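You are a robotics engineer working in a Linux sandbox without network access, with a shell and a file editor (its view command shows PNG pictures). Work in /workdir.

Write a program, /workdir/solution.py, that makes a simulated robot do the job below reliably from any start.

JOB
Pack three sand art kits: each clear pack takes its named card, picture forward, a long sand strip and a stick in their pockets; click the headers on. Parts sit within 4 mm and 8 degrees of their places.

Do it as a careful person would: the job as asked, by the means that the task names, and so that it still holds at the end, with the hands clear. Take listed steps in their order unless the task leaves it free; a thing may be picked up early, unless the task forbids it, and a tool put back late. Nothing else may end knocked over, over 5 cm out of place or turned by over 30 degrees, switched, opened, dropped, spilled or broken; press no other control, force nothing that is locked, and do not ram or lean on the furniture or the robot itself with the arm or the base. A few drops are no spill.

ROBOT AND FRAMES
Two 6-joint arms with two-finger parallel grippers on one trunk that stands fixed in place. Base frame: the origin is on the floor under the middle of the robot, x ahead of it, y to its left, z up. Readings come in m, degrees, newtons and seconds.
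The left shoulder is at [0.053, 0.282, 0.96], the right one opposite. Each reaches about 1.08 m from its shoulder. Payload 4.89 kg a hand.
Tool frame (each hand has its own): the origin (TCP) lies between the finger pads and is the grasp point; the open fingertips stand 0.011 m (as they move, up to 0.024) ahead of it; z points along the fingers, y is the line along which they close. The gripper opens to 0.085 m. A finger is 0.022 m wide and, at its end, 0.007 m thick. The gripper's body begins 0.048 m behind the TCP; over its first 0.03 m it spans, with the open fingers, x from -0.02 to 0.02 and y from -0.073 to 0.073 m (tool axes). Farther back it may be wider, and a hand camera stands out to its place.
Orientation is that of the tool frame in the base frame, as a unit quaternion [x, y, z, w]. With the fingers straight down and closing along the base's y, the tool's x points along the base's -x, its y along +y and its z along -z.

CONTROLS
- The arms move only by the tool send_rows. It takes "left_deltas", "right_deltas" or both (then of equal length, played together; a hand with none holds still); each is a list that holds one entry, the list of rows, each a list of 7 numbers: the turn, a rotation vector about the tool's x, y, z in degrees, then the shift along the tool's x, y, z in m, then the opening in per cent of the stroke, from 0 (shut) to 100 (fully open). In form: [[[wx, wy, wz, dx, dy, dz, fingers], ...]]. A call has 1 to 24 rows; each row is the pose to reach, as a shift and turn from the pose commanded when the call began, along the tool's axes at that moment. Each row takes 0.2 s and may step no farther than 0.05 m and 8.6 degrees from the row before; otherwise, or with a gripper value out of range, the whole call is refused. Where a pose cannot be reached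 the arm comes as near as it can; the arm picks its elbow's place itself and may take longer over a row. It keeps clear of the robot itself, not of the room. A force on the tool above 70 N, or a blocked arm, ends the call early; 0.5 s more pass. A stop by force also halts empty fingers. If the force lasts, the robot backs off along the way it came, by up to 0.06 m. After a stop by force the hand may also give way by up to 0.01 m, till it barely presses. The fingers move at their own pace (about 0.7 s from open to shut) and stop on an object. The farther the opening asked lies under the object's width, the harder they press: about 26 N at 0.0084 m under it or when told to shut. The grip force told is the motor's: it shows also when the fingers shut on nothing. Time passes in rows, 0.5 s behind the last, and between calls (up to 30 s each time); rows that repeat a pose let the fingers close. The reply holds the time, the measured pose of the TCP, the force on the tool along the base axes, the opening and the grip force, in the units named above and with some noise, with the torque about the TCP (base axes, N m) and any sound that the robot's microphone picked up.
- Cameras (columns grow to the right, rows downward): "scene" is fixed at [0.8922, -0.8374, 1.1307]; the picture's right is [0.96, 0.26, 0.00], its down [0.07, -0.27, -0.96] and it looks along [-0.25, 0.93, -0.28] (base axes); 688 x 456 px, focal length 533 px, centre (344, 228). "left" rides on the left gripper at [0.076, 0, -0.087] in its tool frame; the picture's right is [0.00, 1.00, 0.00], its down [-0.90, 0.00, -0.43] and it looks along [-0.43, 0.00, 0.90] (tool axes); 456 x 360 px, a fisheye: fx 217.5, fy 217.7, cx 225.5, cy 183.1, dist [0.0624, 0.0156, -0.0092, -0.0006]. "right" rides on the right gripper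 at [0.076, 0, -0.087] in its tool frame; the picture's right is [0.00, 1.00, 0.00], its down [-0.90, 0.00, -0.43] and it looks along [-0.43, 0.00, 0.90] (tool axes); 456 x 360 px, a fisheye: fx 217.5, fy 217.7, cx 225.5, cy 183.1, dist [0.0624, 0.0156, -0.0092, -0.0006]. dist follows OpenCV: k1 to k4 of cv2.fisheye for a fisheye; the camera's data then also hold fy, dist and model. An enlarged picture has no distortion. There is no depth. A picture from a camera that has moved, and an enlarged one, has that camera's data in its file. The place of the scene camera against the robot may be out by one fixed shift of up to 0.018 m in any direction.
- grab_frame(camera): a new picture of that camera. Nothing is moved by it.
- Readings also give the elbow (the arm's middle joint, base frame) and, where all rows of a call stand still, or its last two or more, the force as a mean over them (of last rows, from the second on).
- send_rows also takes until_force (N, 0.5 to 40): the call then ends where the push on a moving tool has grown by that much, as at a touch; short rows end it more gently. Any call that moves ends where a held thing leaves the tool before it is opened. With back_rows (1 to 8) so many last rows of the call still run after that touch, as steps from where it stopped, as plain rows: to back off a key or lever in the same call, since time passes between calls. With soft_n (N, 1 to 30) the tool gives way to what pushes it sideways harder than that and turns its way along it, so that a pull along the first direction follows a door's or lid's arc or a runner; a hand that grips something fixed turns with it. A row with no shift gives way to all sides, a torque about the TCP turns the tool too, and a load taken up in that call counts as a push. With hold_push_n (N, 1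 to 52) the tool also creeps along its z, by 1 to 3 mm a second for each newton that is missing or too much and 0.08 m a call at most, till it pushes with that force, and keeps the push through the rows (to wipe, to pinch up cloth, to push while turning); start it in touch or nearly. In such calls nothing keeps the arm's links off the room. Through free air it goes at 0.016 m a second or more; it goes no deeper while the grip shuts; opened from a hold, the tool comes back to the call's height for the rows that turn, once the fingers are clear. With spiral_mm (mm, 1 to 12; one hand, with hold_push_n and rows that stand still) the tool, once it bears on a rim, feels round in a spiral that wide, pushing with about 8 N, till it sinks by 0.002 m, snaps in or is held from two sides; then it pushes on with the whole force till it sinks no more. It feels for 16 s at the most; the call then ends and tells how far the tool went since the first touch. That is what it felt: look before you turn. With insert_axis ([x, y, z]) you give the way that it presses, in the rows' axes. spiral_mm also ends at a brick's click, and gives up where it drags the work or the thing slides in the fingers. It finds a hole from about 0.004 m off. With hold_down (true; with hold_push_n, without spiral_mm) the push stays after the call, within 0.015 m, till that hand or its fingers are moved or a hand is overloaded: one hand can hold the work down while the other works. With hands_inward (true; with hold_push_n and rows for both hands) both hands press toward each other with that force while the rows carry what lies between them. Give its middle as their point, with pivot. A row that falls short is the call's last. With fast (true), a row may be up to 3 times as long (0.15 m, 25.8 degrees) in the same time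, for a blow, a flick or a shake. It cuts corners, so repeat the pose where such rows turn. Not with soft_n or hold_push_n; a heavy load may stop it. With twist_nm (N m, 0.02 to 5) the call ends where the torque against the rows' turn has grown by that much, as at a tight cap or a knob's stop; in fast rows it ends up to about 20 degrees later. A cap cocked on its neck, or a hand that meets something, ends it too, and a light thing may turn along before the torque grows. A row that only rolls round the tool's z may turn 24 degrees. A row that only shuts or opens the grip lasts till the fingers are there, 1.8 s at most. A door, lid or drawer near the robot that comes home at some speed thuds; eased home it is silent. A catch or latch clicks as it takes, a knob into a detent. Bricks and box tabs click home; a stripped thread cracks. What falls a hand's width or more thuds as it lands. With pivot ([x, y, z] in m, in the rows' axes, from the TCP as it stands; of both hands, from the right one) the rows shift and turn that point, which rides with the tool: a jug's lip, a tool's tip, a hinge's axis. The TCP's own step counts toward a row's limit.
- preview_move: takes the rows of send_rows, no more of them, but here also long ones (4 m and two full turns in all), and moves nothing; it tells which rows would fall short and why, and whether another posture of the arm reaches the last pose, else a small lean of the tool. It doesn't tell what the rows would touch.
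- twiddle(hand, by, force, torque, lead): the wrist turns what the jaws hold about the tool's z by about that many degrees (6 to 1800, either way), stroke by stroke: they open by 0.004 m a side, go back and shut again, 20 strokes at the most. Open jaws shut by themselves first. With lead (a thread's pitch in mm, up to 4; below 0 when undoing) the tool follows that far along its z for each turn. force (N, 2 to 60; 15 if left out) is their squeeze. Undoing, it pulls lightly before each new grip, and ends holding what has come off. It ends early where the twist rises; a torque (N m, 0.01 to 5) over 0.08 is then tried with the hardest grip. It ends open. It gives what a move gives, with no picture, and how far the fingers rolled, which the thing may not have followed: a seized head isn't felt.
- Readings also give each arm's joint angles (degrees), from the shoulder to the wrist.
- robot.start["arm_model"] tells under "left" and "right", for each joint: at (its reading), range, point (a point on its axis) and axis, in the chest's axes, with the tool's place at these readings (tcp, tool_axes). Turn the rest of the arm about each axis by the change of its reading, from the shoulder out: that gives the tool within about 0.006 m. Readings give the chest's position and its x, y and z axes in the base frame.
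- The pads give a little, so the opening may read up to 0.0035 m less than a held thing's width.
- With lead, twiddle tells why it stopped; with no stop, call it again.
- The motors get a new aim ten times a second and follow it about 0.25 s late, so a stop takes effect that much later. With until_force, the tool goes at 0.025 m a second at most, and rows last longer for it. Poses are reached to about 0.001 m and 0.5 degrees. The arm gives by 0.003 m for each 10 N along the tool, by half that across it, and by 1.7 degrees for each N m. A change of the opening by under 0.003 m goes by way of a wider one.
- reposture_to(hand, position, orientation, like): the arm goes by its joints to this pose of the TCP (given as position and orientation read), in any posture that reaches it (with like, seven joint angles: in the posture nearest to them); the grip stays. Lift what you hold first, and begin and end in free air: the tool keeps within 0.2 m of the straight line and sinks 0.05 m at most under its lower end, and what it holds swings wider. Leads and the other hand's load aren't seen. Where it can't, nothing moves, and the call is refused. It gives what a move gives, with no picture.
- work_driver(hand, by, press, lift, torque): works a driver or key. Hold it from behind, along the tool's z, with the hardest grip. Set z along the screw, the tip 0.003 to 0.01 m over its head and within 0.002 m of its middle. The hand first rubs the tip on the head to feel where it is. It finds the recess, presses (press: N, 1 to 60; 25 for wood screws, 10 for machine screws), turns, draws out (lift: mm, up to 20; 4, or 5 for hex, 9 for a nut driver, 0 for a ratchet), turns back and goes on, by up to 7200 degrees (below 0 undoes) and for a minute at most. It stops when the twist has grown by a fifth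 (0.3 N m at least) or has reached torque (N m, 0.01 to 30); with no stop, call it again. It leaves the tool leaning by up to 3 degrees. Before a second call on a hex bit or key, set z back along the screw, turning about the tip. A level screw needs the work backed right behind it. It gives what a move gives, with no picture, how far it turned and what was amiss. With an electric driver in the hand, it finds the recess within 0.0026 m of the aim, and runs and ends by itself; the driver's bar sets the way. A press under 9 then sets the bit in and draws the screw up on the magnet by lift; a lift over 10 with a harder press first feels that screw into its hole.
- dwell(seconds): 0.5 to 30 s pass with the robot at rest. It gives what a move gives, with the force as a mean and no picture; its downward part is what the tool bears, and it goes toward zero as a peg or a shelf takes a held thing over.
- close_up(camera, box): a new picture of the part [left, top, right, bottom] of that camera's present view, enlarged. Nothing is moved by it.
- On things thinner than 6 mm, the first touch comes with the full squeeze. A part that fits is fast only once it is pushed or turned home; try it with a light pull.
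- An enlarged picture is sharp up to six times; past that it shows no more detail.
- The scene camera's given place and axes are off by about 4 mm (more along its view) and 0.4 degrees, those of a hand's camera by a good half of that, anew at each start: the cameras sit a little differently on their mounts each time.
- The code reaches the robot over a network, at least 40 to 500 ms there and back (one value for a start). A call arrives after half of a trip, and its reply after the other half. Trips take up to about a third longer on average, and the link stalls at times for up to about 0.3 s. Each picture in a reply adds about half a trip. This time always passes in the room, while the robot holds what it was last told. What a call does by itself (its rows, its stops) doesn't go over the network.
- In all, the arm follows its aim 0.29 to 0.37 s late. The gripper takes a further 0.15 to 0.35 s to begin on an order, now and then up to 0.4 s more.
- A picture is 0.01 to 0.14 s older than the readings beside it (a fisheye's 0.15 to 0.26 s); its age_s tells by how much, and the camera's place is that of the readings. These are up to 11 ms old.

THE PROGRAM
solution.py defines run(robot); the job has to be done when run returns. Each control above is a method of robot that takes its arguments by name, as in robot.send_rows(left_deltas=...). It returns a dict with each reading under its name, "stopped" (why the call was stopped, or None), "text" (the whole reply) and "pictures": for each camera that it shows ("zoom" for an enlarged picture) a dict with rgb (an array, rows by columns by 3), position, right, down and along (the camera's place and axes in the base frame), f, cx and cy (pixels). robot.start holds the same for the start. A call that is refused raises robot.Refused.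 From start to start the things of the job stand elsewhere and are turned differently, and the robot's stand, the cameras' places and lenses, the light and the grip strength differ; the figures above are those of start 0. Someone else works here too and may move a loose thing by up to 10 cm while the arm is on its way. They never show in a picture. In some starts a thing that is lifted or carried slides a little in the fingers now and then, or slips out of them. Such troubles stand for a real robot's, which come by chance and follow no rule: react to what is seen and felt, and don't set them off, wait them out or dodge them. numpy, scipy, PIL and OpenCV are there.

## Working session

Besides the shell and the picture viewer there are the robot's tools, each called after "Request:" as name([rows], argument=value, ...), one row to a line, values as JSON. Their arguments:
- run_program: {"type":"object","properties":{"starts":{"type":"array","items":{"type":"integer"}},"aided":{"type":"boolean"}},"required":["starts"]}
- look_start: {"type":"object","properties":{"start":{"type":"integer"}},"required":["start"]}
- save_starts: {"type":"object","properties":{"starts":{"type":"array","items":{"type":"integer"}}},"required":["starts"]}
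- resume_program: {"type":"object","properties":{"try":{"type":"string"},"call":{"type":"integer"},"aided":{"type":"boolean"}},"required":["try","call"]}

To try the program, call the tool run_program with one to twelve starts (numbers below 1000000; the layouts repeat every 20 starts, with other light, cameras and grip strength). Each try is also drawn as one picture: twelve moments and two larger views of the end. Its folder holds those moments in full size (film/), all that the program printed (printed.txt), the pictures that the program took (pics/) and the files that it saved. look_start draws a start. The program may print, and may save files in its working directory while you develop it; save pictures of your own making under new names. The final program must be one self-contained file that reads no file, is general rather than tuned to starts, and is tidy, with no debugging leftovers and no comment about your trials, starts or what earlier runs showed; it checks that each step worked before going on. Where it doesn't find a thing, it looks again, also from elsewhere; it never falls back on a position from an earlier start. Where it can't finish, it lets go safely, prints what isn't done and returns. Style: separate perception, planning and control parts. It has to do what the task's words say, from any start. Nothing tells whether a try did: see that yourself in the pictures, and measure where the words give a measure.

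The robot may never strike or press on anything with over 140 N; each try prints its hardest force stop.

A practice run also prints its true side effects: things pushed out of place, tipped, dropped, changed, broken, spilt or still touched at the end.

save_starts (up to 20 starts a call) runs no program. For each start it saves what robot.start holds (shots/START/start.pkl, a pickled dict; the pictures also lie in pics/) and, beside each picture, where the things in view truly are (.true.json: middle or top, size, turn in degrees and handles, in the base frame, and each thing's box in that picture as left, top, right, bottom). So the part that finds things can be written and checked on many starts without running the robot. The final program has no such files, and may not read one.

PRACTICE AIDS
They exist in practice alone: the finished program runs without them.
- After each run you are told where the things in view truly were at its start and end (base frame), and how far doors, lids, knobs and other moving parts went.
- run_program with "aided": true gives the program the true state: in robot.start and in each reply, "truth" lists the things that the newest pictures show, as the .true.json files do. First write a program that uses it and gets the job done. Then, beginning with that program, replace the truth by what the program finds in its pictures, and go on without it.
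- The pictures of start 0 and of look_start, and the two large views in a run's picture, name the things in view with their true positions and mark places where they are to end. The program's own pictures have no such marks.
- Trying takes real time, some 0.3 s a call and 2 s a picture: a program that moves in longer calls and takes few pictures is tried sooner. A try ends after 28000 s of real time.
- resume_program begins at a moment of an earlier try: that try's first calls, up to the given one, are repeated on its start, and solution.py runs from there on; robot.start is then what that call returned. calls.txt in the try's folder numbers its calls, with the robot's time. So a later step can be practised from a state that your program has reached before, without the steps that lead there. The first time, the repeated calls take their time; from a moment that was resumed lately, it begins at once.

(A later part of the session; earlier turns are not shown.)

View /workdir/dev/sc0.png

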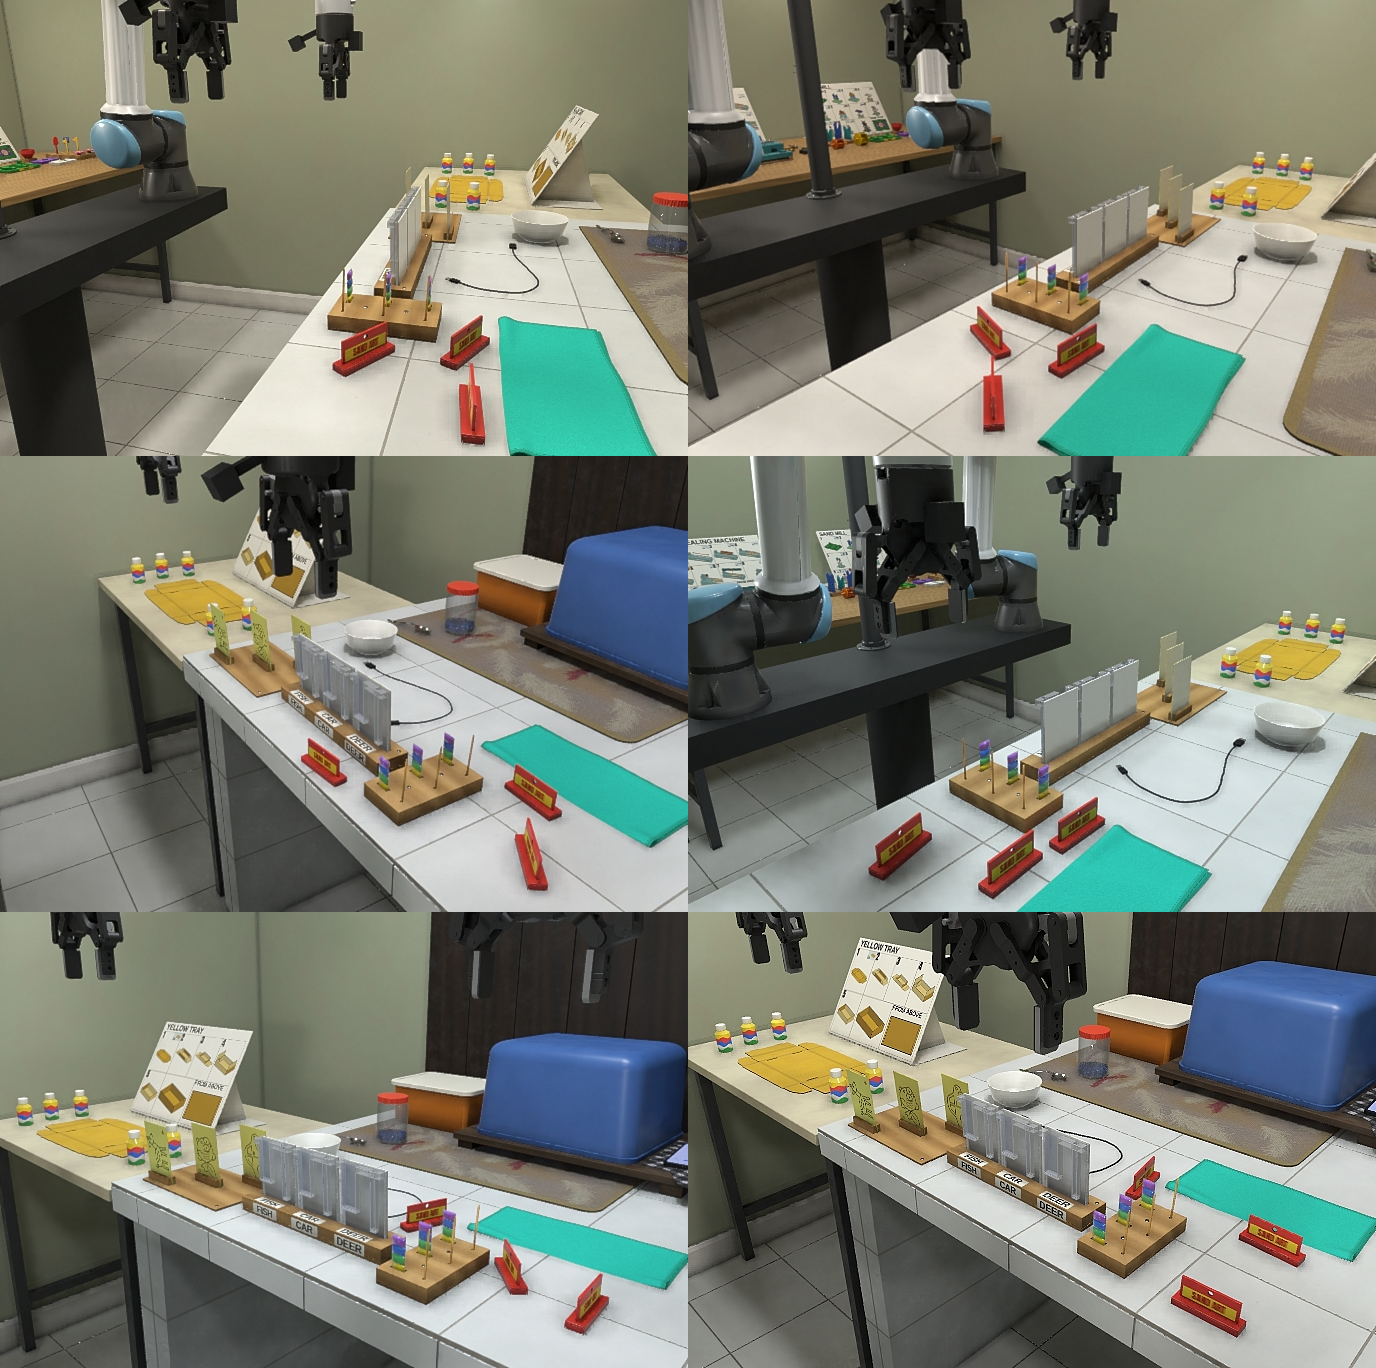

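```bash
cd /workdir; cat > dev/base.py <<'EOF'
import numpy as np, cv2, pickle
from scipy.spatial.transform import Rotation as Rot, Slerp

DOWN = np.diag([-1.0, 1.0, -1.0])
def rz(a): return Rot.from_euler('z', a, degrees=True).as_matrix()
def ry(a): return Rot.from_euler('y', a, degrees=True).as_matrix()
def rx(a): return Rot.from_euler('x', a, degrees=True).as_matrix()

class Arm:
    def __init__(s, robot, side):
        s.robot, s.side = robot, side
        s.take(robot.start)
        s.grip = min(100, s.width/0.085*100)
    def take(s, r):
        s.r = r
        s.p = np.array(r[s.side+'_position']); s.R = Rot.from_quat(r[s.side+'_orientation']).as_matrix()
        s.width = r[s.side+'_gripper_width']; s.F = np.array(r[s.side+'_wrist_force'])
    def move(s, p=None, R=None, grip=None, step=0.04, turn=7, hold=0, **kw):
        p = s.p if p is None else np.array(p, float); R = s.R if R is None else R
        if grip is not None: s.grip = grip
        while True:
            d = s.R.T @ (p - s.p); w = Rot.from_matrix(s.R.T @ R).as_rotvec(degrees=True)
            n = max(1, int(np.ceil(max(np.linalg.norm(d)/step, np.linalg.norm(w)/turn))))
            m = min(n, 24-hold)
            rows = [[*(w*k/n), *(d*k/n), s.grip] for k in range(1, m+1)]
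            rows += [rows[-1]]*hold
            r = s.robot.send_rows(**{s.side+'_deltas': [[[float(x) for x in q] for q in rows]]}, **kw)
            s.take(r)
            if r['stopped']: print('STOP', r['stopped'])
            if m == n or r['stopped']: return r
EOF
cat dev/base.py > solution.py; cat >> solution.py <<'EOF'

def run(robot):
    L, R = Arm(robot,'left'), Arm(robot,'right')
    T = {t['name']:np.array(t['centre']) for t in robot.start['truth']} if isinstance(robot.start['truth'],list) else None
    print(robot.start['truth'])
    P = np.array([0.756,0.115,0.829])
    def shots(cam, boxes=()):
        r = robot.grab_frame(camera=cam)
        for b in boxes: r = robot.close_up(camera=cam, box=b)
        return r
    r = L.move(P+[-0.05,0.0,0.12], DOWN)
    print(r['text']); print(r.keys(), r['pictures'].keys())
    r = shots('left', [[128,100,328,260],[188,150,268,210]])
    print(r['text']); print({k:(v if k!='rgb' else v.shape) for k,v in r['pictures']['zoom'].items()})
    L.move(P+[0.035,0.0,0.12], DOWN); shots('left', [[128,20,328,180]])
    L.move(P+[0.076,0.0,0.10], DOWN); shots('left', [[148,20,308,140]])
    L.move(P+[-0.12,0.0,0.08], ry(-30)@DOWN); shots('left', [[128,100,328,260]])
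    L.move(P+[-0.12,0.30,0.10], ry(-30)@DOWN); shots('left', [[98,80,358,280]])
    R.move([0.66,-0.12,0.90], ry(-10)@DOWN); shots('right', [[128,100,328,260]])
    R.move([0.70,-0.225,0.86], ry(-10)@DOWN); shots('right', [[128,100,328,260]])
    shots('scene', [[340,170,470,300],[320,300,420,385]])
EOF
```

```text
(no output)
```

Request:
run_program(starts=[0], aided=true)

```text
start 0: the program ran to its end; ended at 16 s after 25 calls; force stops 0; side effects: none; picture: runs/003_start0/film.png
truly, at the start (base frame, m): fish card middle [0.759, 0.42, 0.824], turned -90.0 degrees; car card middle [0.815, 0.342, 0.824], turned -90.0 degrees; deer card middle [0.703, 0.498, 0.824], turned -90.0 degrees; long sand strip middle [0.702, -0.095, 0.798], turned -90.0 degrees; long bamboo stick middle [0.704, -0.139, 0.809], turned -90.0 degrees; long sand strip middle [0.762, -0.095, 0.798], turned -90.0 degrees; long bamboo stick middle [0.764, -0.139, 0.809], turned -90.0 degrees; long sand strip middle [0.822, -0.095, 0.798], turned -90.0 degrees; long bamboo stick middle [0.824, -0.139, 0.809], turned -90.0 degrees; red header middle [0.881, -0.175, 0.781], turned -116.0 degrees; red header middle [0.893, -0.309, 0.781], turned 95.0 degrees; red header middle [0.756, -0.225, 0.781], turned 57.0 degrees; clear triple pack middle [0.756, 0.115, 0.829], turned -90.0 degrees
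truly, at the end (base frame, m): fish card middle [0.759, 0.42, 0.824], turned -90.0 degrees; car card middle [0.815, 0.342, 0.824], turned -90.0 degrees; deer card middle [0.703, 0.498, 0.824], turned -90.0 degrees; long sand strip middle [0.702, -0.095, 0.798], turned -90.0 degrees; long bamboo stick middle [0.704, -0.139, 0.809], turned -90.0 degrees; long sand strip middle [0.762, -0.095, 0.798], turned -90.0 degrees; long bamboo stick middle [0.764, -0.139, 0.809], turned -90.0 degrees; long sand strip middle [0.822, -0.095, 0.798], turned -90.0 degrees; long bamboo stick middle [0.824, -0.139, 0.809], turned -90.0 degrees; red header middle [0.881, -0.175, 0.781], turned -116.0 degrees; red header middle [0.893, -0.309, 0.781], turned 95.0 degrees; red header middle [0.756, -0.225, 0.781], turned 57.0 degrees; green mat middle [0.998, -0.214, 0.761]; clear triple pack middle [0.756, 0.115, 0.829], turned -90.0 degrees; small usb plug middle [0.846, 0.077, 0.763], turned -30.0 degrees; bottle middle [0.77, 0.711, 0.778], turned -180.0 degrees
 0.09], 'yaw': -90.0, 'tilt': 3, 'foot_top_z': [0.764, 0.854]}, {'name': 'long sand strip', 'centre': [0.822, -0.095, 0.798], 'size': [0.023, 0.006, 0.068], 'yaw': -90.0, 'tilt': 0, 'foot_top_z': [0.764, 0.832]}, {'name': 'long bamboo stick', 'centre': [0.824, -0.139, 0.809], 'size': [0.003, 0.003, 0.09], 'yaw': -90.0, 'tilt': 3, 'foot_top_z': [0.764, 0.854]}, {'name': 'red header', 'centre': [0.881, -0.175, 0.781], 'size': [0.091, 0.024, 0.042], 'yaw': -116.0, 'tilt': 0, 'foot_top_z': [0.76, 0.802]}, {'name': 'red header', 'centre': [0.893, -0.309, 0.781], 'size': [0.091, 0.024, 0.042], 'yaw': 95.0, 'tilt': 0, 'foot_top_z': [0.76, 0.802]}, {'name': 'red header', 'centre': [0.756, -0.225, 0.781], 'size': [0.091, 0.024, 0.042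], 'yaw': 57.0, 'tilt': 0, 'foot_top_z': [0.76, 0.802]}, {'name': 'clear triple pack', 'centre': [0.756, 0.115, 0.829], 'size': [0.28, 0.018, 0.126], 'yaw': -90.0, 'tilt': 2, 'foot_top_z': [0.766, 0.892]}]
clock: 2.8
left_position: [0.7065, 0.1176, 0.9525]
left_orientation: [0.0, 1.0, 0.0, 0.0]
left_wrist_force: [0.1, 0.8, 0.8]
left_moment: [0.04, -0.01, 0.01]
left_gripper_width: 0.0855
left_gripper_force: 0.1
left_joint angles: [14.2, 32.6, 0.0, 75.9, 108.4, 90.0, 14.2]
left_elbow: [0.281, 0.3559, 1.3173]
right_position: [0.5269, -0.1908, 1.0953]
right_orientation: [0.0, 1.0, 0.0, 0.0]
right_wrist_force: [-0.5, 0.6, -0.6]
right_moment: [-0.01, 0.02, 0.0]
right_gripper_width: 0.0852
right_gripper_force: 0.1
right_joint angles: [11.2, 1.8, 0.0, 95.1, 96.9, 90.0, 11.2]
right_elbow: [0.069, -0.4108, 1.3877]
left joints allow a turn about the tool's z of: [190.0, -160.0]
chest position: [-0.0, -0.0, 0.9599]
chest axes: [[1.0, 0.0, 0.0], [0.0, 1.0, 0.0], [0.0, 0.0, 1.0]]
dict_keys(['stopped', 'text', 'clock', 'left_position', 'left_orientation', 'left_wrist_force', 'left_moment', 'left_gripper_width', 'left_gripper_force', 'left_joint angles', 'left_elbow', 'right_position', 'right_orientation', 'right_wrist_force', 'right_moment', 'right_gripper_width', 'right_gripper_force', 'right_joint angles', 'right_elbow', "left joints allow a turn about the tool's z of", 'chest position', 'chest axes', 'truth', 'pictures']) dict_keys([])
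5.61 times; it has an f, cx and cy of its own
{'position': array([0.6299, 0.1175, 1.0399]), 'right': array([ 0.e+00,  1.e+00, -4.e-04]), 'down': array([9.025e-01, 1.000e-04, 4.308e-01]), 'along': array([ 4.308e-01, -4.000e-04, -9.025e-01]), 'f': 1220.5, 'cx': 213.1, 'cy': 245.5, 'age_s': 0.212, 'rgb': (456, 456, 3)}
```

```bash
cd /workdir; ls runs/003_start0 runs/003_start0/pics; cat runs/003_start0/calls.txt | cut -c1-200; cd runs/003_start0/pics; for f in *zoom*.json; do echo $f; cat $f; echo; done; python3 -c "
import glob,cv2
for f in sorted(glob.glob('*.png')): print(f,cv2.imread(f).shape)"
```

```text
runs/003_start0:
calls.txt
film
film.png
pics
printed.txt
solution.py

runs/003_start0/pics:
000_left.json
000_left.png
000_right.json
000_right.png
000_scene.json
000_scene.png
002_left.json
002_left.png
003_zoom.json
003_zoom.png
004_zoom.json
004_zoom.png
006_left.json
006_left.png
007_zoom.json
007_zoom.png
010_left.json
010_left.png
011_zoom.json
011_zoom.png
013_left.json
013_left.png
014_zoom.json
014_zoom.png
016_left.json
016_left.png
017_zoom.json
017_zoom.png
020_right.json
020_right.png
021_zoom.json
021_zoom.png
023_right.json
023_right.png
024_zoom.json
024_zoom.png
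025_scene.json
025_scene.png
026_zoom.json
026_zoom.png
027_zoom.json
027_zoom.png
1 2.8 s send_rows
2 2.9 s grab_frame
3 3.0 s close_up
4 3.1 s close_up
5 4.6 s send_rows
6 4.7 s grab_frame
7 4.8 s close_up
8 6.8 s send_rows
9 6.9 s grab_frame
10 7.1 s close_up
11 9.0 s send_rows
12 9.1 s grab_frame
13 9.2 s close_up
14 11.5 s send_rows
15 11.6 s grab_frame
16 11.8 s close_up
17 13.9 s send_rows
18 14.0 s grab_frame
19 14.1 s close_up
20 15.6 s send_rows
21 15.7 s grab_frame
22 15.8 s close_up
23 15.9 s grab_frame
24 16.1 s close_up
25 16.2 s close_up
003_zoom.json
{"position": [0.6299, 0.1175, 1.0399], "right": [0.0, 1.0, -0.0004], "down": [0.9025, 0.0001, 0.4308], "along": [0.4308, -0.0004, -0.9025], "f": 447.9, "cx": 221.4, "cy": 235.4, "age_s": 0.182}
004_zoom.json
{"position": [0.6299, 0.1175, 1.0399], "right": [0.0, 1.0, -0.0004], "down": [0.9025, 0.0001, 0.4308], "along": [0.4308, -0.0004, -0.9025], "f": 1220.5, "cx": 213.1, "cy": 245.5, "age_s": 0.212}
007_zoom.json
{"position": [0.7153, 0.1141, 1.0352], "right": [0.0001, 1.0, -0.0004], "down": [0.9028, 0.0001, 0.4299], "along": [0.4299, -0.0004, -0.9028], "f": 391.8, "cx": 221.2, "cy": 417.1, "age_s": 0.198}
011_zoom.json
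{"position": [0.7538, 0.1126, 1.0167], "right": [0.0002, 1.0, -0.0003], "down": [0.9026, -0.0001, 0.4306], "along": [0.4306, -0.0004, -0.9026], "f": 502.8, "cx": 220.0, "cy": 511.0, "age_s": 0.192}
014_zoom.json
{"position": [0.5267, 0.1155, 0.9464], "right": [0.0017, 1.0, -0.0018], "down": [0.5626, 0.0006, 0.8268], "along": [0.8268, -0.0024, -0.5626], "f": 447.9, "cx": 221.4, "cy": 235.4, "age_s": 0.213}
017_zoom.json
{"position": [0.5258, 0.4167, 0.9679], "right": [-0.0031, 1.0, 0.0007], "down": [0.5708, 0.0012, 0.8211], "along": [0.8211, 0.003, -0.5708], "f": 321.3, "cx": 222.3, "cy": 234.0, "age_s": 0.196}
021_zoom.json
{"position": [0.5686, -0.1201, 0.9736], "right": [0.0017, 1.0, -0.0013], "down": [0.8161, -0.0007, 0.578], "along": [0.578, -0.002, -0.8161], "f": 447.9, "cx": 221.4, "cy": 235.4, "age_s": 0.184}
024_zoom.json
{"position": [0.6114, -0.2256, 0.9313], "right": [0.0012, 1.0, 0.0057], "down": [0.8123, -0.0043, 0.5831], "along": [0.5832, 0.004, -0.8123], "f": 447.9, "cx": 221.4, "cy": 235.4, "age_s": 0.185}
026_zoom.json
{"position": [0.8922, -0.8374, 1.1307], "right": [0.9644, 0.2646, 0.0], "down": [0.073, -0.2661, -0.9612], "along": [-0.2543, 0.9269, -0.2759], "f": 1868.3, "cx": 130.0, "cy": 203.4, "age_s": 0.076}
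027_zoom.json
{"position": [0.8922, -0.8374, 1.1307], "right": [0.9644, 0.2646, 0.0], "down": [0.073, -0.2661, -0.9612], "along": [-0.2543, 0.9269, -0.2759], "f": 2857.4, "cx": 204.5, "cy": -386.3, "age_s": 0.073}
000_left.png (360, 456, 3)
000_right.png (360, 456, 3)
000_scene.png (456, 688, 3)
002_left.png (360, 456, 3)
003_zoom.png (456, 456, 3)
004_zoom.png (456, 456, 3)
006_left.png (360, 456, 3)
007_zoom.png (456, 456, 3)
010_left.png (360, 456, 3)
011_zoom.png (456, 456, 3)
013_left.png (360, 456, 3)
014_zoom.png (456, 456, 3)
016_left.png (360, 456, 3)
017_zoom.png (456, 456, 3)
020_right.png (360, 456, 3)
021_zoom.png (456, 456, 3)
023_right.png (360, 456, 3)
024_zoom.png (456, 456, 3)
025_scene.png (456, 688, 3)
026_zoom.png (456, 688, 3)
027_zoom.png (456, 688, 3)
```

View /workdir/runs/003_start0/film.png

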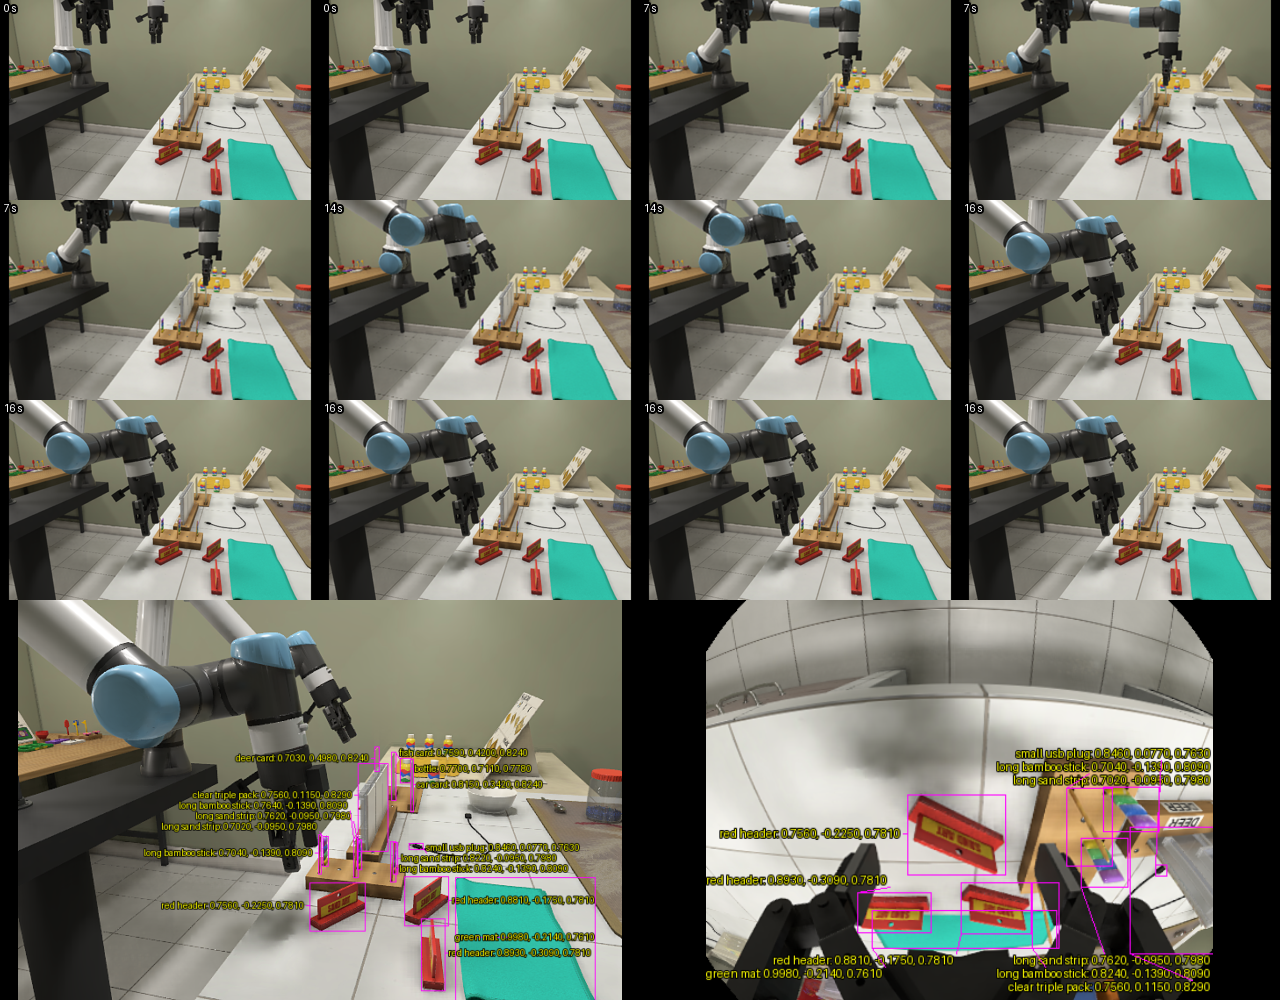

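```bash
cd /workdir; cat > dev/mont.py <<'EOF'
import sys,cv2,numpy as np
def mont(files,out,cols=3,rot=True,scale=1.0):
    ims=[]
    for f in files:
        im=cv2.imread(f) if isinstance(f,str) else f
        if rot and im.shape[1]==456: im=im[::-1,::-1].copy()
        if scale!=1: im=cv2.resize(im,None,fx=scale,fy=scale,interpolation=cv2.INTER_CUBIC if scale>1 else cv2.INTER_AREA)
        if isinstance(f,str): cv2.putText(im,f.split('/')[-1][:-4],(3,14),0,0.45,(0,0,255),1)
        ims.append(im)
    h=max(i.shape[0] for i in ims); w=max(i.shape[1] for i in ims)
    rows=(len(ims)+cols-1)//cols
    M=np.zeros((rows*h,cols*w,3),np.uint8)
    for k,im in enumerate(ims):
        y,x=(k//cols)*h,(k%cols)*w
        M[y:y+im.shape[0],x:x+im.shape[1]]=im
    cv2.imwrite(out,M)
if __name__=='__main__':
    import glob
    d=sys.argv[1]; cols=int(sys.argv[2]); sc=float(sys.argv[3])
    fs=[glob.glob(f'{d}/pics/{int(n):03d}_*.png')[0] for n in sys.argv[4:]]
    mont(fs,'dev/m.png',cols,scale=sc)
EOF
python3 dev/mont.py runs/003_start0 3 1 3 4 7 11 14 17 21 24 13
```

```text
(no output)
```

View /workdir/dev/m.png

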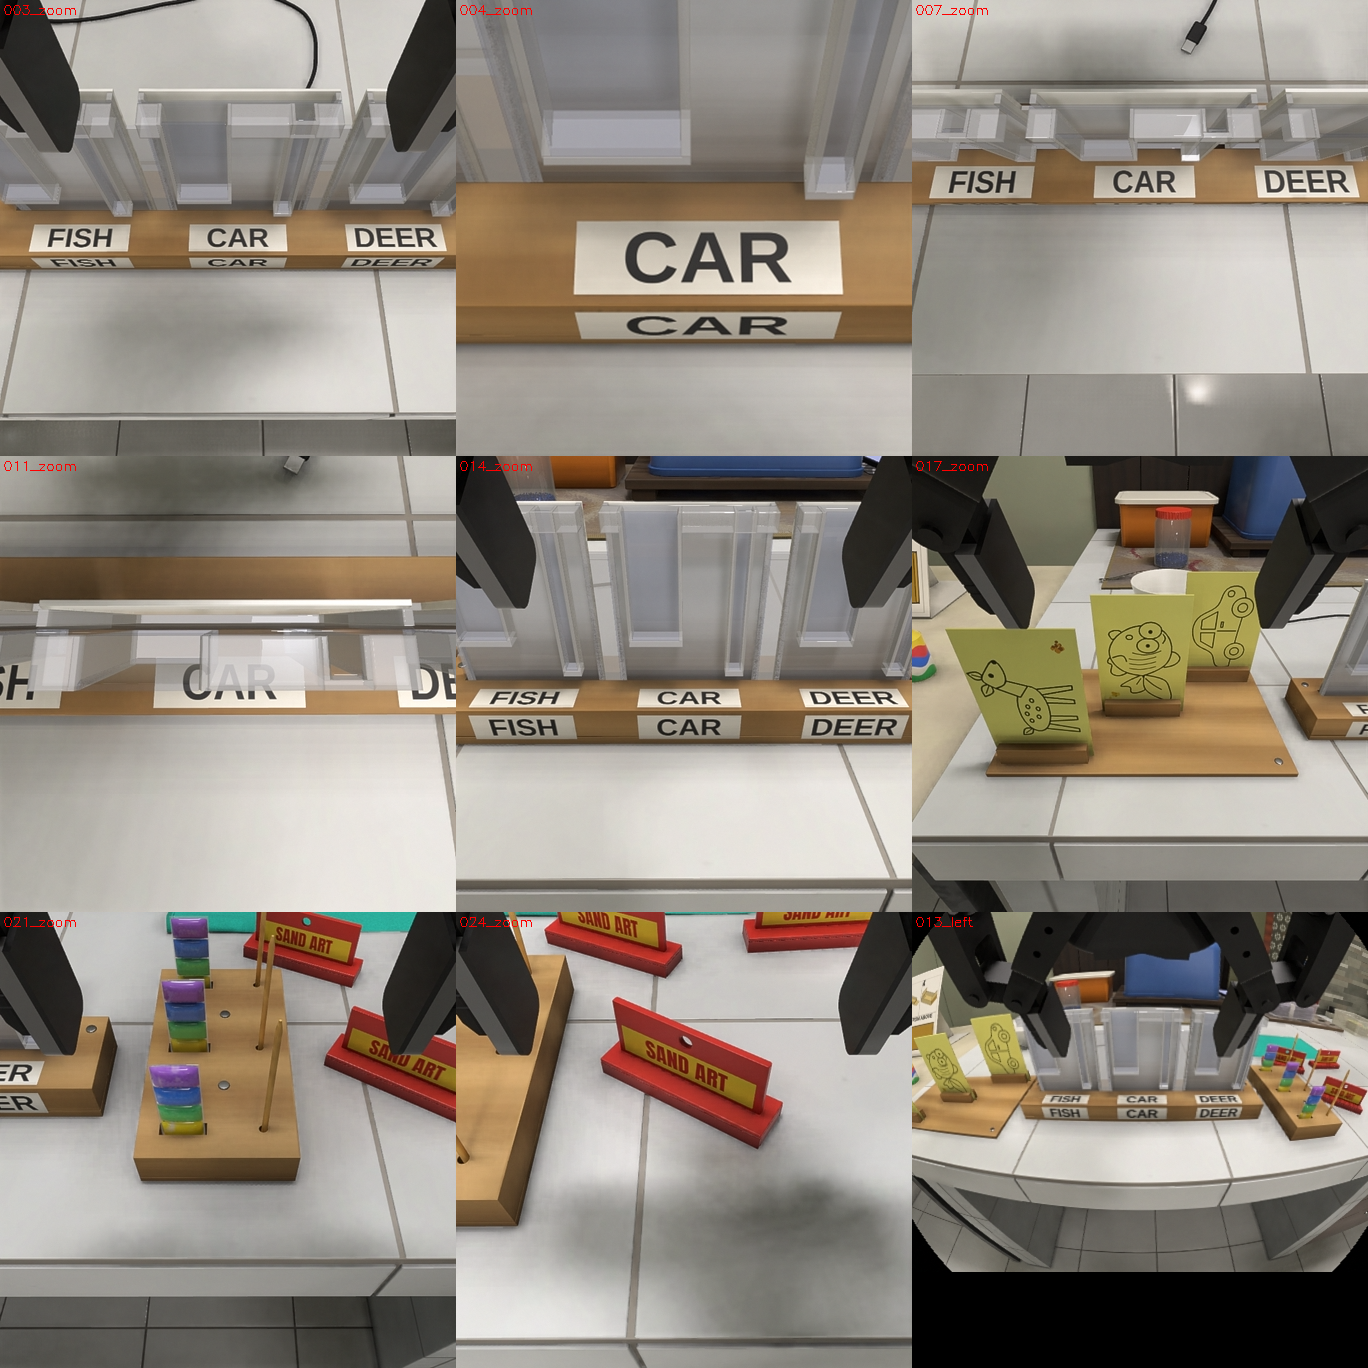

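```bash
cd /workdir; cat >> dev/base.py <<'EOF'

CAM_P = np.array([0.076, 0, -0.087])
def project(pic, P):
    P = np.atleast_2d(P) - pic['position']
    x, y, z = P@pic['right'], P@pic['down'], P@pic['along']
    if pic.get('model') == 'fisheye':
        r = np.hypot(x, y); t = np.arctan2(r, z); k = pic['dist']
        d = t*(1+k[0]*t**2+k[1]*t**4+k[2]*t**6+k[3]*t**8)/np.maximum(r, 1e-9)
        return np.c_[pic['f']*x*d+pic['cx'], pic['fy']*y*d+pic['cy']]
    return np.c_[pic['f']*x/z+pic['cx'], pic['f']*y/z+pic['cy']]
def campose(c, R): return np.array(c) - R@CAM_P
def zoom(robot, pic, cam, P, half):
    u, v = project(pic, P)[0]
    H, W = pic['rgb'].shape[:2]
    u = min(max(u, half), W-half); v = min(max(v, half), H-half)
    return robot.close_up(camera=cam, box=[int(u-half), int(v-half), int(u+half), int(v+half)])['pictures']['zoom']
EOF
cat dev/base.py > solution.py; cat >> solution.py <<'EOF'

def run(robot):
    L, R = Arm(robot,'left'), Arm(robot,'right')
    P = np.array([0.756,0.115,0.829])
    def shots(cam, pts):
        pic = robot.grab_frame(camera=cam)['pictures'][cam]
        for p,h in pts: zoom(robot,pic,cam,p,h)
    top = np.array([0.756,0.115,0.89])
    # front, level
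    Rf = ry(-64.5)@DOWN
    L.move(campose([0.60,0.115,0.88],Rf), Rf); robot.dwell(seconds=0.5)
    shots('left', [(top,80),(top+[0,0.03,0],36),(top+[0,-0.03,0],36),(top+[0,0,-0.06],100)])
    # top, looking straight down
    L.move([0.70,0.115,1.0], DOWN)
    Rt = ry(25.5)@DOWN
    L.move(campose([0.752,0.115,1.03],Rt), Rt); robot.dwell(seconds=0.5)
    shots('left', [(top,80),(top+[0,0.03,0],36),(top+[0,-0.03,0],36)])
    Rt = ry(0)@DOWN
    L.move(campose([0.685,0.115,1.01],Rt), Rt); robot.dwell(seconds=0.5)
    shots('left', [(top,80),(top+[0,0.03,0],36),(top+[0,-0.03,0],36)])
    L.move([0.65,0.35,1.05], DOWN)
    # side
    Rs = rz(90)@ry(-40)@DOWN
    R.move(campose([0.752,-0.14,0.98],Rs), Rs);
    R.move(campose([0.752,-0.14,0.93],Rs), Rs); robot.dwell(seconds=0.5)
    e = np.array([0.756,-0.025,0.885])
    shots('right', [(e,36),(e-[0,0,0.06],110)])
    R.move(campose([0.70,-0.13,0.93],Rs), Rs); robot.dwell(seconds=0.5)
    shots('right', [(e,36),(e-[0,0,0.06],110)])
    shots('scene', [(e,30),(e-[0,0,0.06],45)])
EOF
```

```text
(no output)
```

Request:
run_program(starts=[0])

```text
start 0: the program ran to its end; ended at 25 s after 35 calls; force stops 0; side effects: none; picture: runs/004_start0/film.png
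truly, at the start (base frame, m): fish card middle [0.759, 0.42, 0.824], turned -90.0 degrees; car card middle [0.815, 0.342, 0.824], turned -90.0 degrees; deer card middle [0.703, 0.498, 0.824], turned -90.0 degrees; long sand strip middle [0.702, -0.095, 0.798], turned -90.0 degrees; long bamboo stick middle [0.704, -0.139, 0.809], turned -90.0 degrees; long sand strip middle [0.762, -0.095, 0.798], turned -90.0 degrees; long bamboo stick middle [0.764, -0.139, 0.809], turned -90.0 degrees; long sand strip middle [0.822, -0.095, 0.798], turned -90.0 degrees; long bamboo stick middle [0.824, -0.139, 0.809], turned -90.0 degrees; red header middle [0.881, -0.175, 0.781], turned -116.0 degrees; red header middle [0.893, -0.309, 0.781], turned 95.0 degrees; red header middle [0.756, -0.225, 0.781], turned 57.0 degrees; clear triple pack middle [0.756, 0.115, 0.829], turned -90.0 degrees
truly, at the end (base frame, m): fish card middle [0.759, 0.42, 0.824], turned -90.0 degrees; car card middle [0.815, 0.342, 0.824], turned -90.0 degrees; deer card middle [0.703, 0.498, 0.824], turned -90.0 degrees; long sand strip middle [0.702, -0.095, 0.798], turned -90.0 degrees; long bamboo stick middle [0.704, -0.139, 0.809], turned -90.0 degrees; long sand strip middle [0.762, -0.095, 0.798], turned -90.0 degrees; long bamboo stick middle [0.764, -0.139, 0.809], turned -90.0 degrees; long sand strip middle [0.822, -0.095, 0.798], turned -90.0 degrees; long bamboo stick middle [0.824, -0.139, 0.809], turned -90.0 degrees; red header middle [0.881, -0.175, 0.781], turned -116.0 degrees; red header middle [0.893, -0.309, 0.781], turned 95.0 degrees; red header middle [0.756, -0.225, 0.781], turned 57.0 degrees; clear triple pack middle [0.756, 0.115, 0.829], turned -90.0 degrees;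 small usb plug middle [0.846, 0.077, 0.763], turned -30.0 degrees; usb lead middle [0.953, 0.133, 0.762]; green mat middle [0.998, -0.214, 0.761]
```

```bash
cd /workdir; ls runs/004_start0/pics | grep png | tr '\n' ' '; python3 dev/mont.py runs/004_start0 3 1 $(ls runs/004_start0/pics | grep zoom.png | cut -c1-3 | head -10 | sed -n '1,3p;5,10p')
```

```text
000_left.png 000_right.png 000_scene.png 003_left.png 004_zoom.png 005_zoom.png 006_zoom.png 007_zoom.png 012_left.png 013_zoom.png 014_zoom.png 015_zoom.png 019_left.png 020_zoom.png 021_zoom.png 022_zoom.png 028_right.png 029_zoom.png 030_zoom.png 033_right.png 034_zoom.png 035_zoom.png 037_scene.png 038_zoom.png 039_zoom.png 
```

View /workdir/dev/m.png

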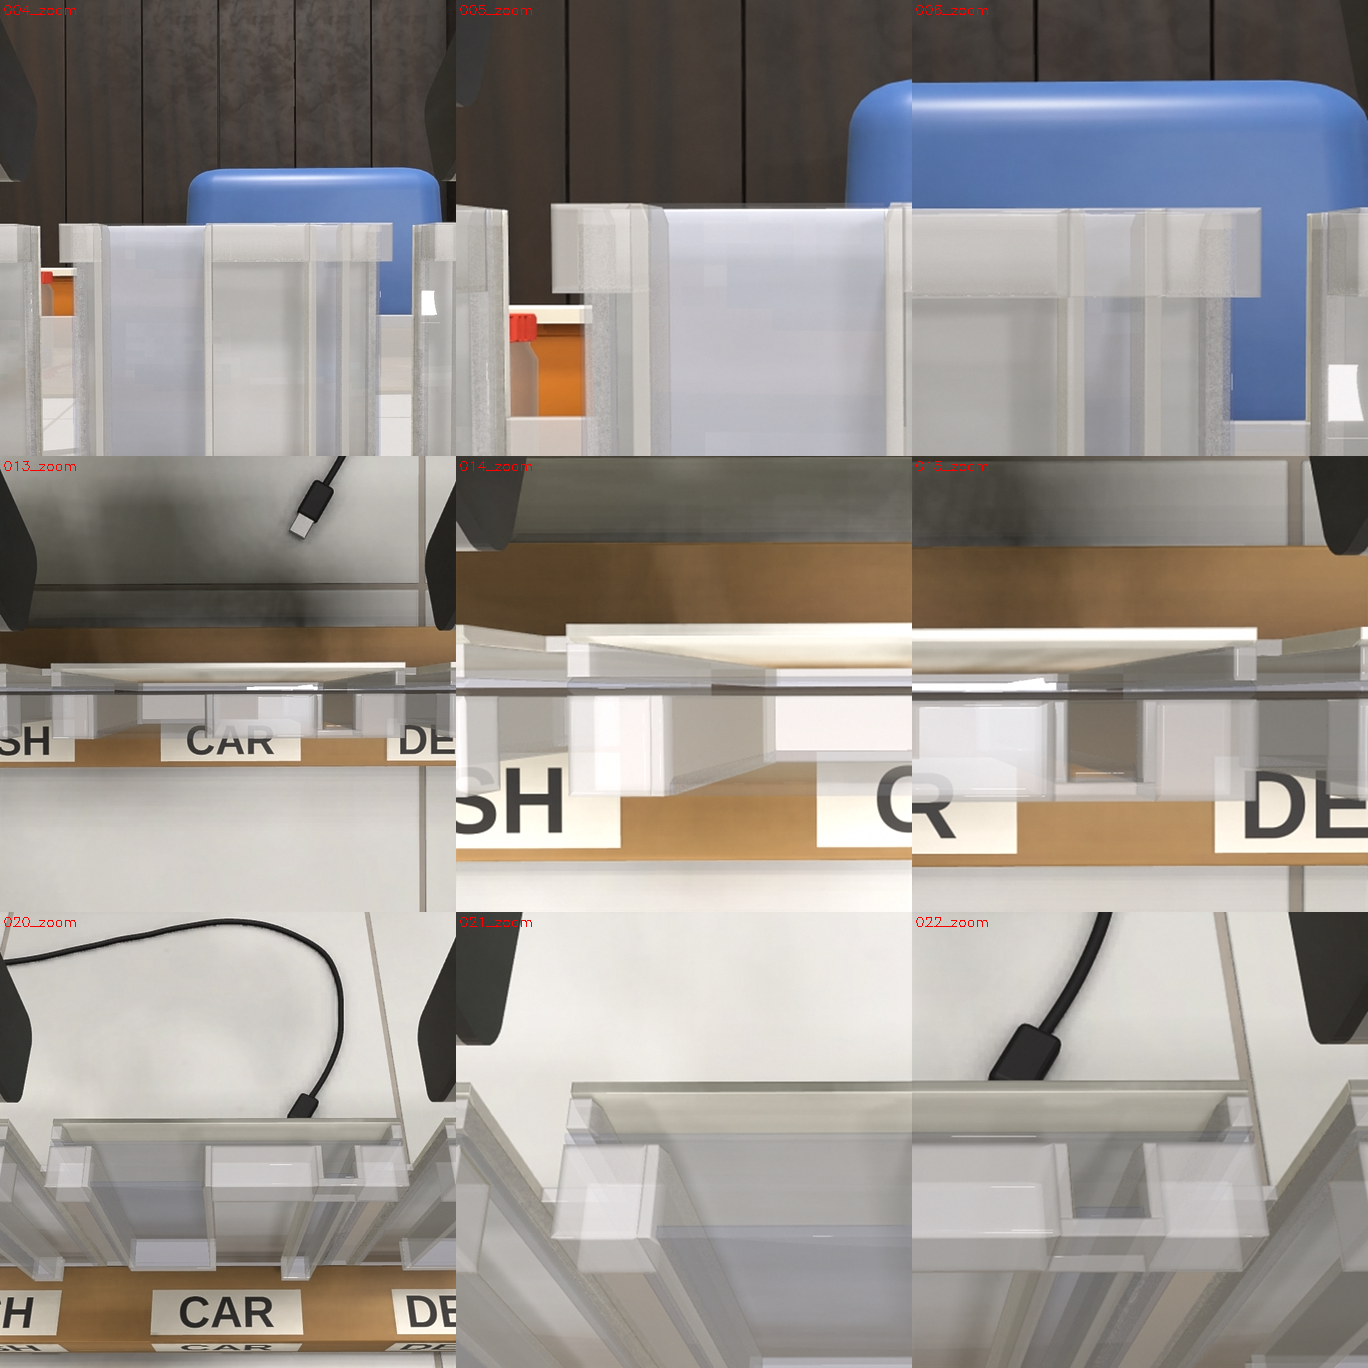

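```bash
cd /workdir; python3 dev/mont.py runs/004_start0 3 1 29 30 34 35 7 ; python3 -c "
import sys; sys.path.insert(0,'dev')
from mont import *
import cv2
a=cv2.imread('dev/m.png'); b=cv2.imread('runs/004_start0/pics/039_zoom.png')
a[456:912,912:1368]=b[:,116:116+456] if b.shape[1]>456 else b
cv2.imwrite('dev/m.png',a)"
```

```text
(no output)
```

View /workdir/dev/m.png

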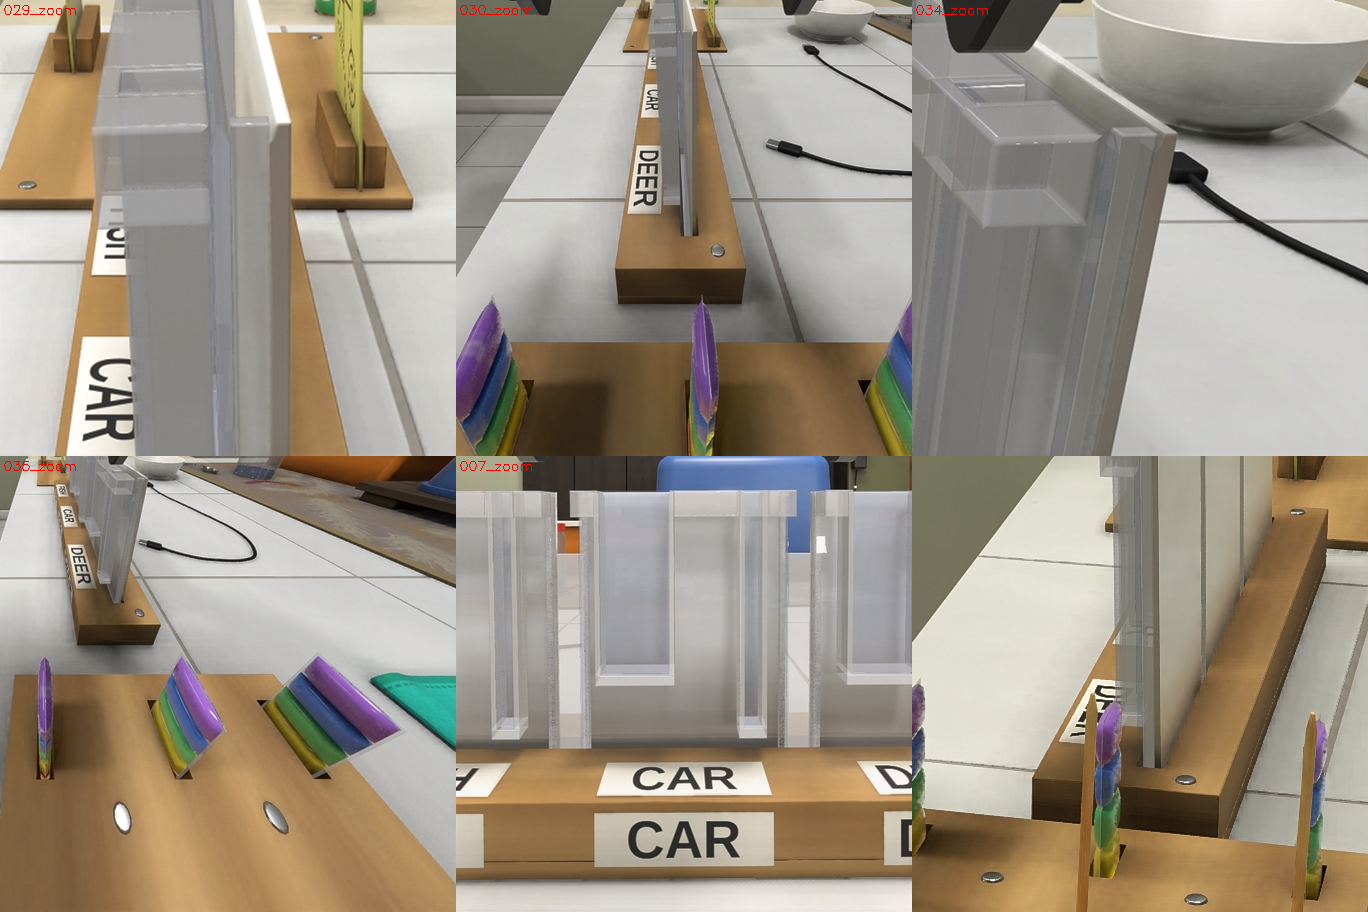

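```bash
cd /workdir; cat > dev/kin.py <<'EOF'
import numpy as np, pickle, json
from scipy.spatial.transform import Rotation as Rot
from scipy.optimize import least_squares
exec(open('/workdir/dev/base.py').read())
S=pickle.load(open('/workdir/shots/0/start.pkl','rb'))
CH=np.array(S['chest position'])
def fk(side,q,pts=False):
    m=S['arm_model'][side]; R=np.eye(3); t=np.zeros(3); P=[]
    for i in range(7):
        P.append(R@np.array(m['point'][i])+t+CH)
        a=np.array(m['axis'][i])
        if not a.any(): continue
        Q=Rot.from_rotvec(a/np.linalg.norm(a)*np.radians(q[i]-m['at'][i])).as_matrix(); p=np.array(m['point'][i])
        t=R@(p-Q@p)+t; R=R@Q
    p=R@np.array(m['tcp'])+t+CH; T=R@np.array(m['tool_axes']).T
    return (p,T,P) if pts else (p,T)
def ik(side,p,R,q0=None):
    q0=np.array(S['arm_model'][side]['at'] if q0 is None else q0,float)
    def f(q):
        a,T=fk(side,q); return np.r_[(a-p)*1000,Rot.from_matrix(T@R.T).as_rotvec()*1000]
    r=least_squares(f,q0); return r.x,np.linalg.norm(r.fun)
def stretch(side,p,R):
    "distance shoulder to wrist-1 needed (max 0.817)"
    sg=1 if side=='left' else -1
    base=np.array([0.06,0.42*sg,0.96]); z=R[:,2]
    w=p-z*0.242-base
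    r=np.hypot(w[0],w[1]); a=np.arctan2(w[1],w[0])+sg*np.arcsin(0.127/r)
    u=np.array([np.cos(a),np.sin(a),0]); n=np.array([-u[1],u[0],0])
    ax=np.cross(z,n); ax/=np.linalg.norm(ax)
    if np.dot(ax,u)<0 and z[2]<0: ax=-ax
    w1=w-0.1*ax
    return np.hypot(w1@u,w1[2])
if __name__=='__main__':
    print(stretch('left',np.array(S['left_position']),DOWN), np.linalg.norm(np.array(S['arm_model']['left']['point'][4])-[0.0,0,0]-np.array([0.06,0.42,0])))
    for i in range(20):
        T={}
        for c in ['scene','left','right']:
            for t in json.load(open(f'/workdir/shots/{i}/pics/000_{c}.true.json'))['things']: T[(t['name'],tuple(t['centre']))]=t
        fish=[np.array(k[1]) for k in T if k[0]=='fish card'][0]
        P=fish+[-0.003,-0.305,0]
        out=[]
        for side,tgt,z in [('left',P+[0,-0.095,0],1.005),('right',P+[-0.005,0.095+0.02,0],0.955),('right',P+[-0.005,0.095-0.025,0],0.975),('right',P+[0,0.095,0],0.93)]:
            for tilt in range(0,70,5):
                sg=1 if side=='left' else -1
                R=rx(-sg*tilt)@rz(90*sg)@DOWN
                tip=np.array([tgt[0],tgt[1],z]); 
                if stretch(side,tip-R[:,2]*0.024,R)<0.805: break
            out.append(tilt)
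        print(i,P[:2].round(3),'tilt card,strip,stick,header',out)
EOF
python3 dev/kin.py
```

```text
0.5590313555562959 0.5576950510807855
0 [0.756 0.115] tilt card,strip,stick,header [0, 25, 20, 20]
1 [0.706 0.115] tilt card,strip,stick,header [0, 15, 5, 10]
2 [0.706 0.015] tilt card,strip,stick,header [0, 0, 0, 0]
3 [ 0.656 -0.035] tilt card,strip,stick,header [0, 0, 0, 0]
4 [0.806 0.015] tilt card,strip,stick,header [20, 20, 15, 15]
5 [ 0.806 -0.085] tilt card,strip,stick,header [35, 0, 0, 0]
6 [0.706 0.115] tilt card,strip,stick,header [0, 15, 5, 10]
7 [0.806 0.065] tilt card,strip,stick,header [10, 30, 25, 25]
8 [0.756 0.015] tilt card,strip,stick,header [5, 5, 0, 0]
9 [ 0.656 -0.035] tilt card,strip,stick,header [0, 0, 0, 0]
10 [0.706 0.065] tilt card,strip,stick,header [0, 5, 0, 0]
11 [0.706 0.015] tilt card,strip,stick,header [0, 0, 0, 0]
12 [ 0.756 -0.035] tilt card,strip,stick,header [15, 0, 0, 0]
13 [ 0.756 -0.085] tilt card,strip,stick,header [20, 0, 0, 0]
14 [0.756 0.015] tilt card,strip,stick,header [5, 5, 0, 0]
15 [ 0.806 -0.035] tilt card,strip,stick,header [25, 10, 5, 5]
16 [0.856 0.015] tilt card,strip,stick,header [35, 35, 30, 30]
17 [0.706 0.115] tilt card,strip,stick,header [0, 15, 5, 10]
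18 [0.806 0.065] tilt card,strip,stick,header [10, 30, 25, 25]
19 [0.706 0.065] tilt card,strip,stick,header [0, 5, 0, 0]
```

```bash
cd /workdir; cat >> dev/base.py <<'EOF'
def aim(c, t, yaw):
    "tool pose whose camera at c looks at t; yaw = direction in which the picture's down points"
    al = np.array(t, float)-c; al /= np.linalg.norm(al)
    rt = rz(yaw)@[0,1,0]; rt = rt-al*(rt@al); rt /= np.linalg.norm(rt)
    C = np.c_[rt, np.cross(al, rt), al]
    Ct = np.c_[[0,1,0],[-0.9026,0,-0.4305],[-0.4305,0,0.9026]]
    R = C@Ct.T
    return campose(c, R), R
EOF
cat dev/base.py > solution.py; cat >> solution.py <<'EOF'

def run(robot):
    L, R = Arm(robot,'left'), Arm(robot,'right')
    log=[]
    lab = np.array([0.735,0.115,0.78])
    top = np.array([0.756,0.115,0.89])
    def shots(arm, pts):
        robot.dwell(seconds=0.5)
        r = robot.grab_frame(camera=arm.side); pic=r['pictures'][arm.side]
        zs=[zoom(robot,pic,arm.side,p,h) for p,h in pts]
        log.append(dict(side=arm.side,r={k:v for k,v in r.items() if k!='pictures'},pic=pic,zooms=zs, p=arm.p,R=arm.R))
    for arm, sg, yc in ((L,1,0.115),(R,-1,0.06)):
        t = lab.copy(); t[1]=yc
        for c,yaw in (([0.56,0,0.98],0),([0.66,0,1.05],0),([0.58,0.12*sg,1.0],-45*sg),([0.66,0.15*sg,1.05],-90*sg),([0.64,-0.02*sg,1.06],60*sg),([0.52,0.03*sg,0.88],0),([0.62,0.05*sg,1.02],-20*sg)):
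            c=np.array(c); c[1]+=yc
            p,Q=aim(c,t+[0,0,0.03],yaw)
            arm.move(p,Q); print(p.round(3),arm.p)
            shots(arm,[(lab,100),(top,60)])
        arm.move([0.5,0.35*sg,1.1],DOWN)
    pickle.dump(log,open('cal.pkl','wb'))
EOF
```

```text
(no output)
```

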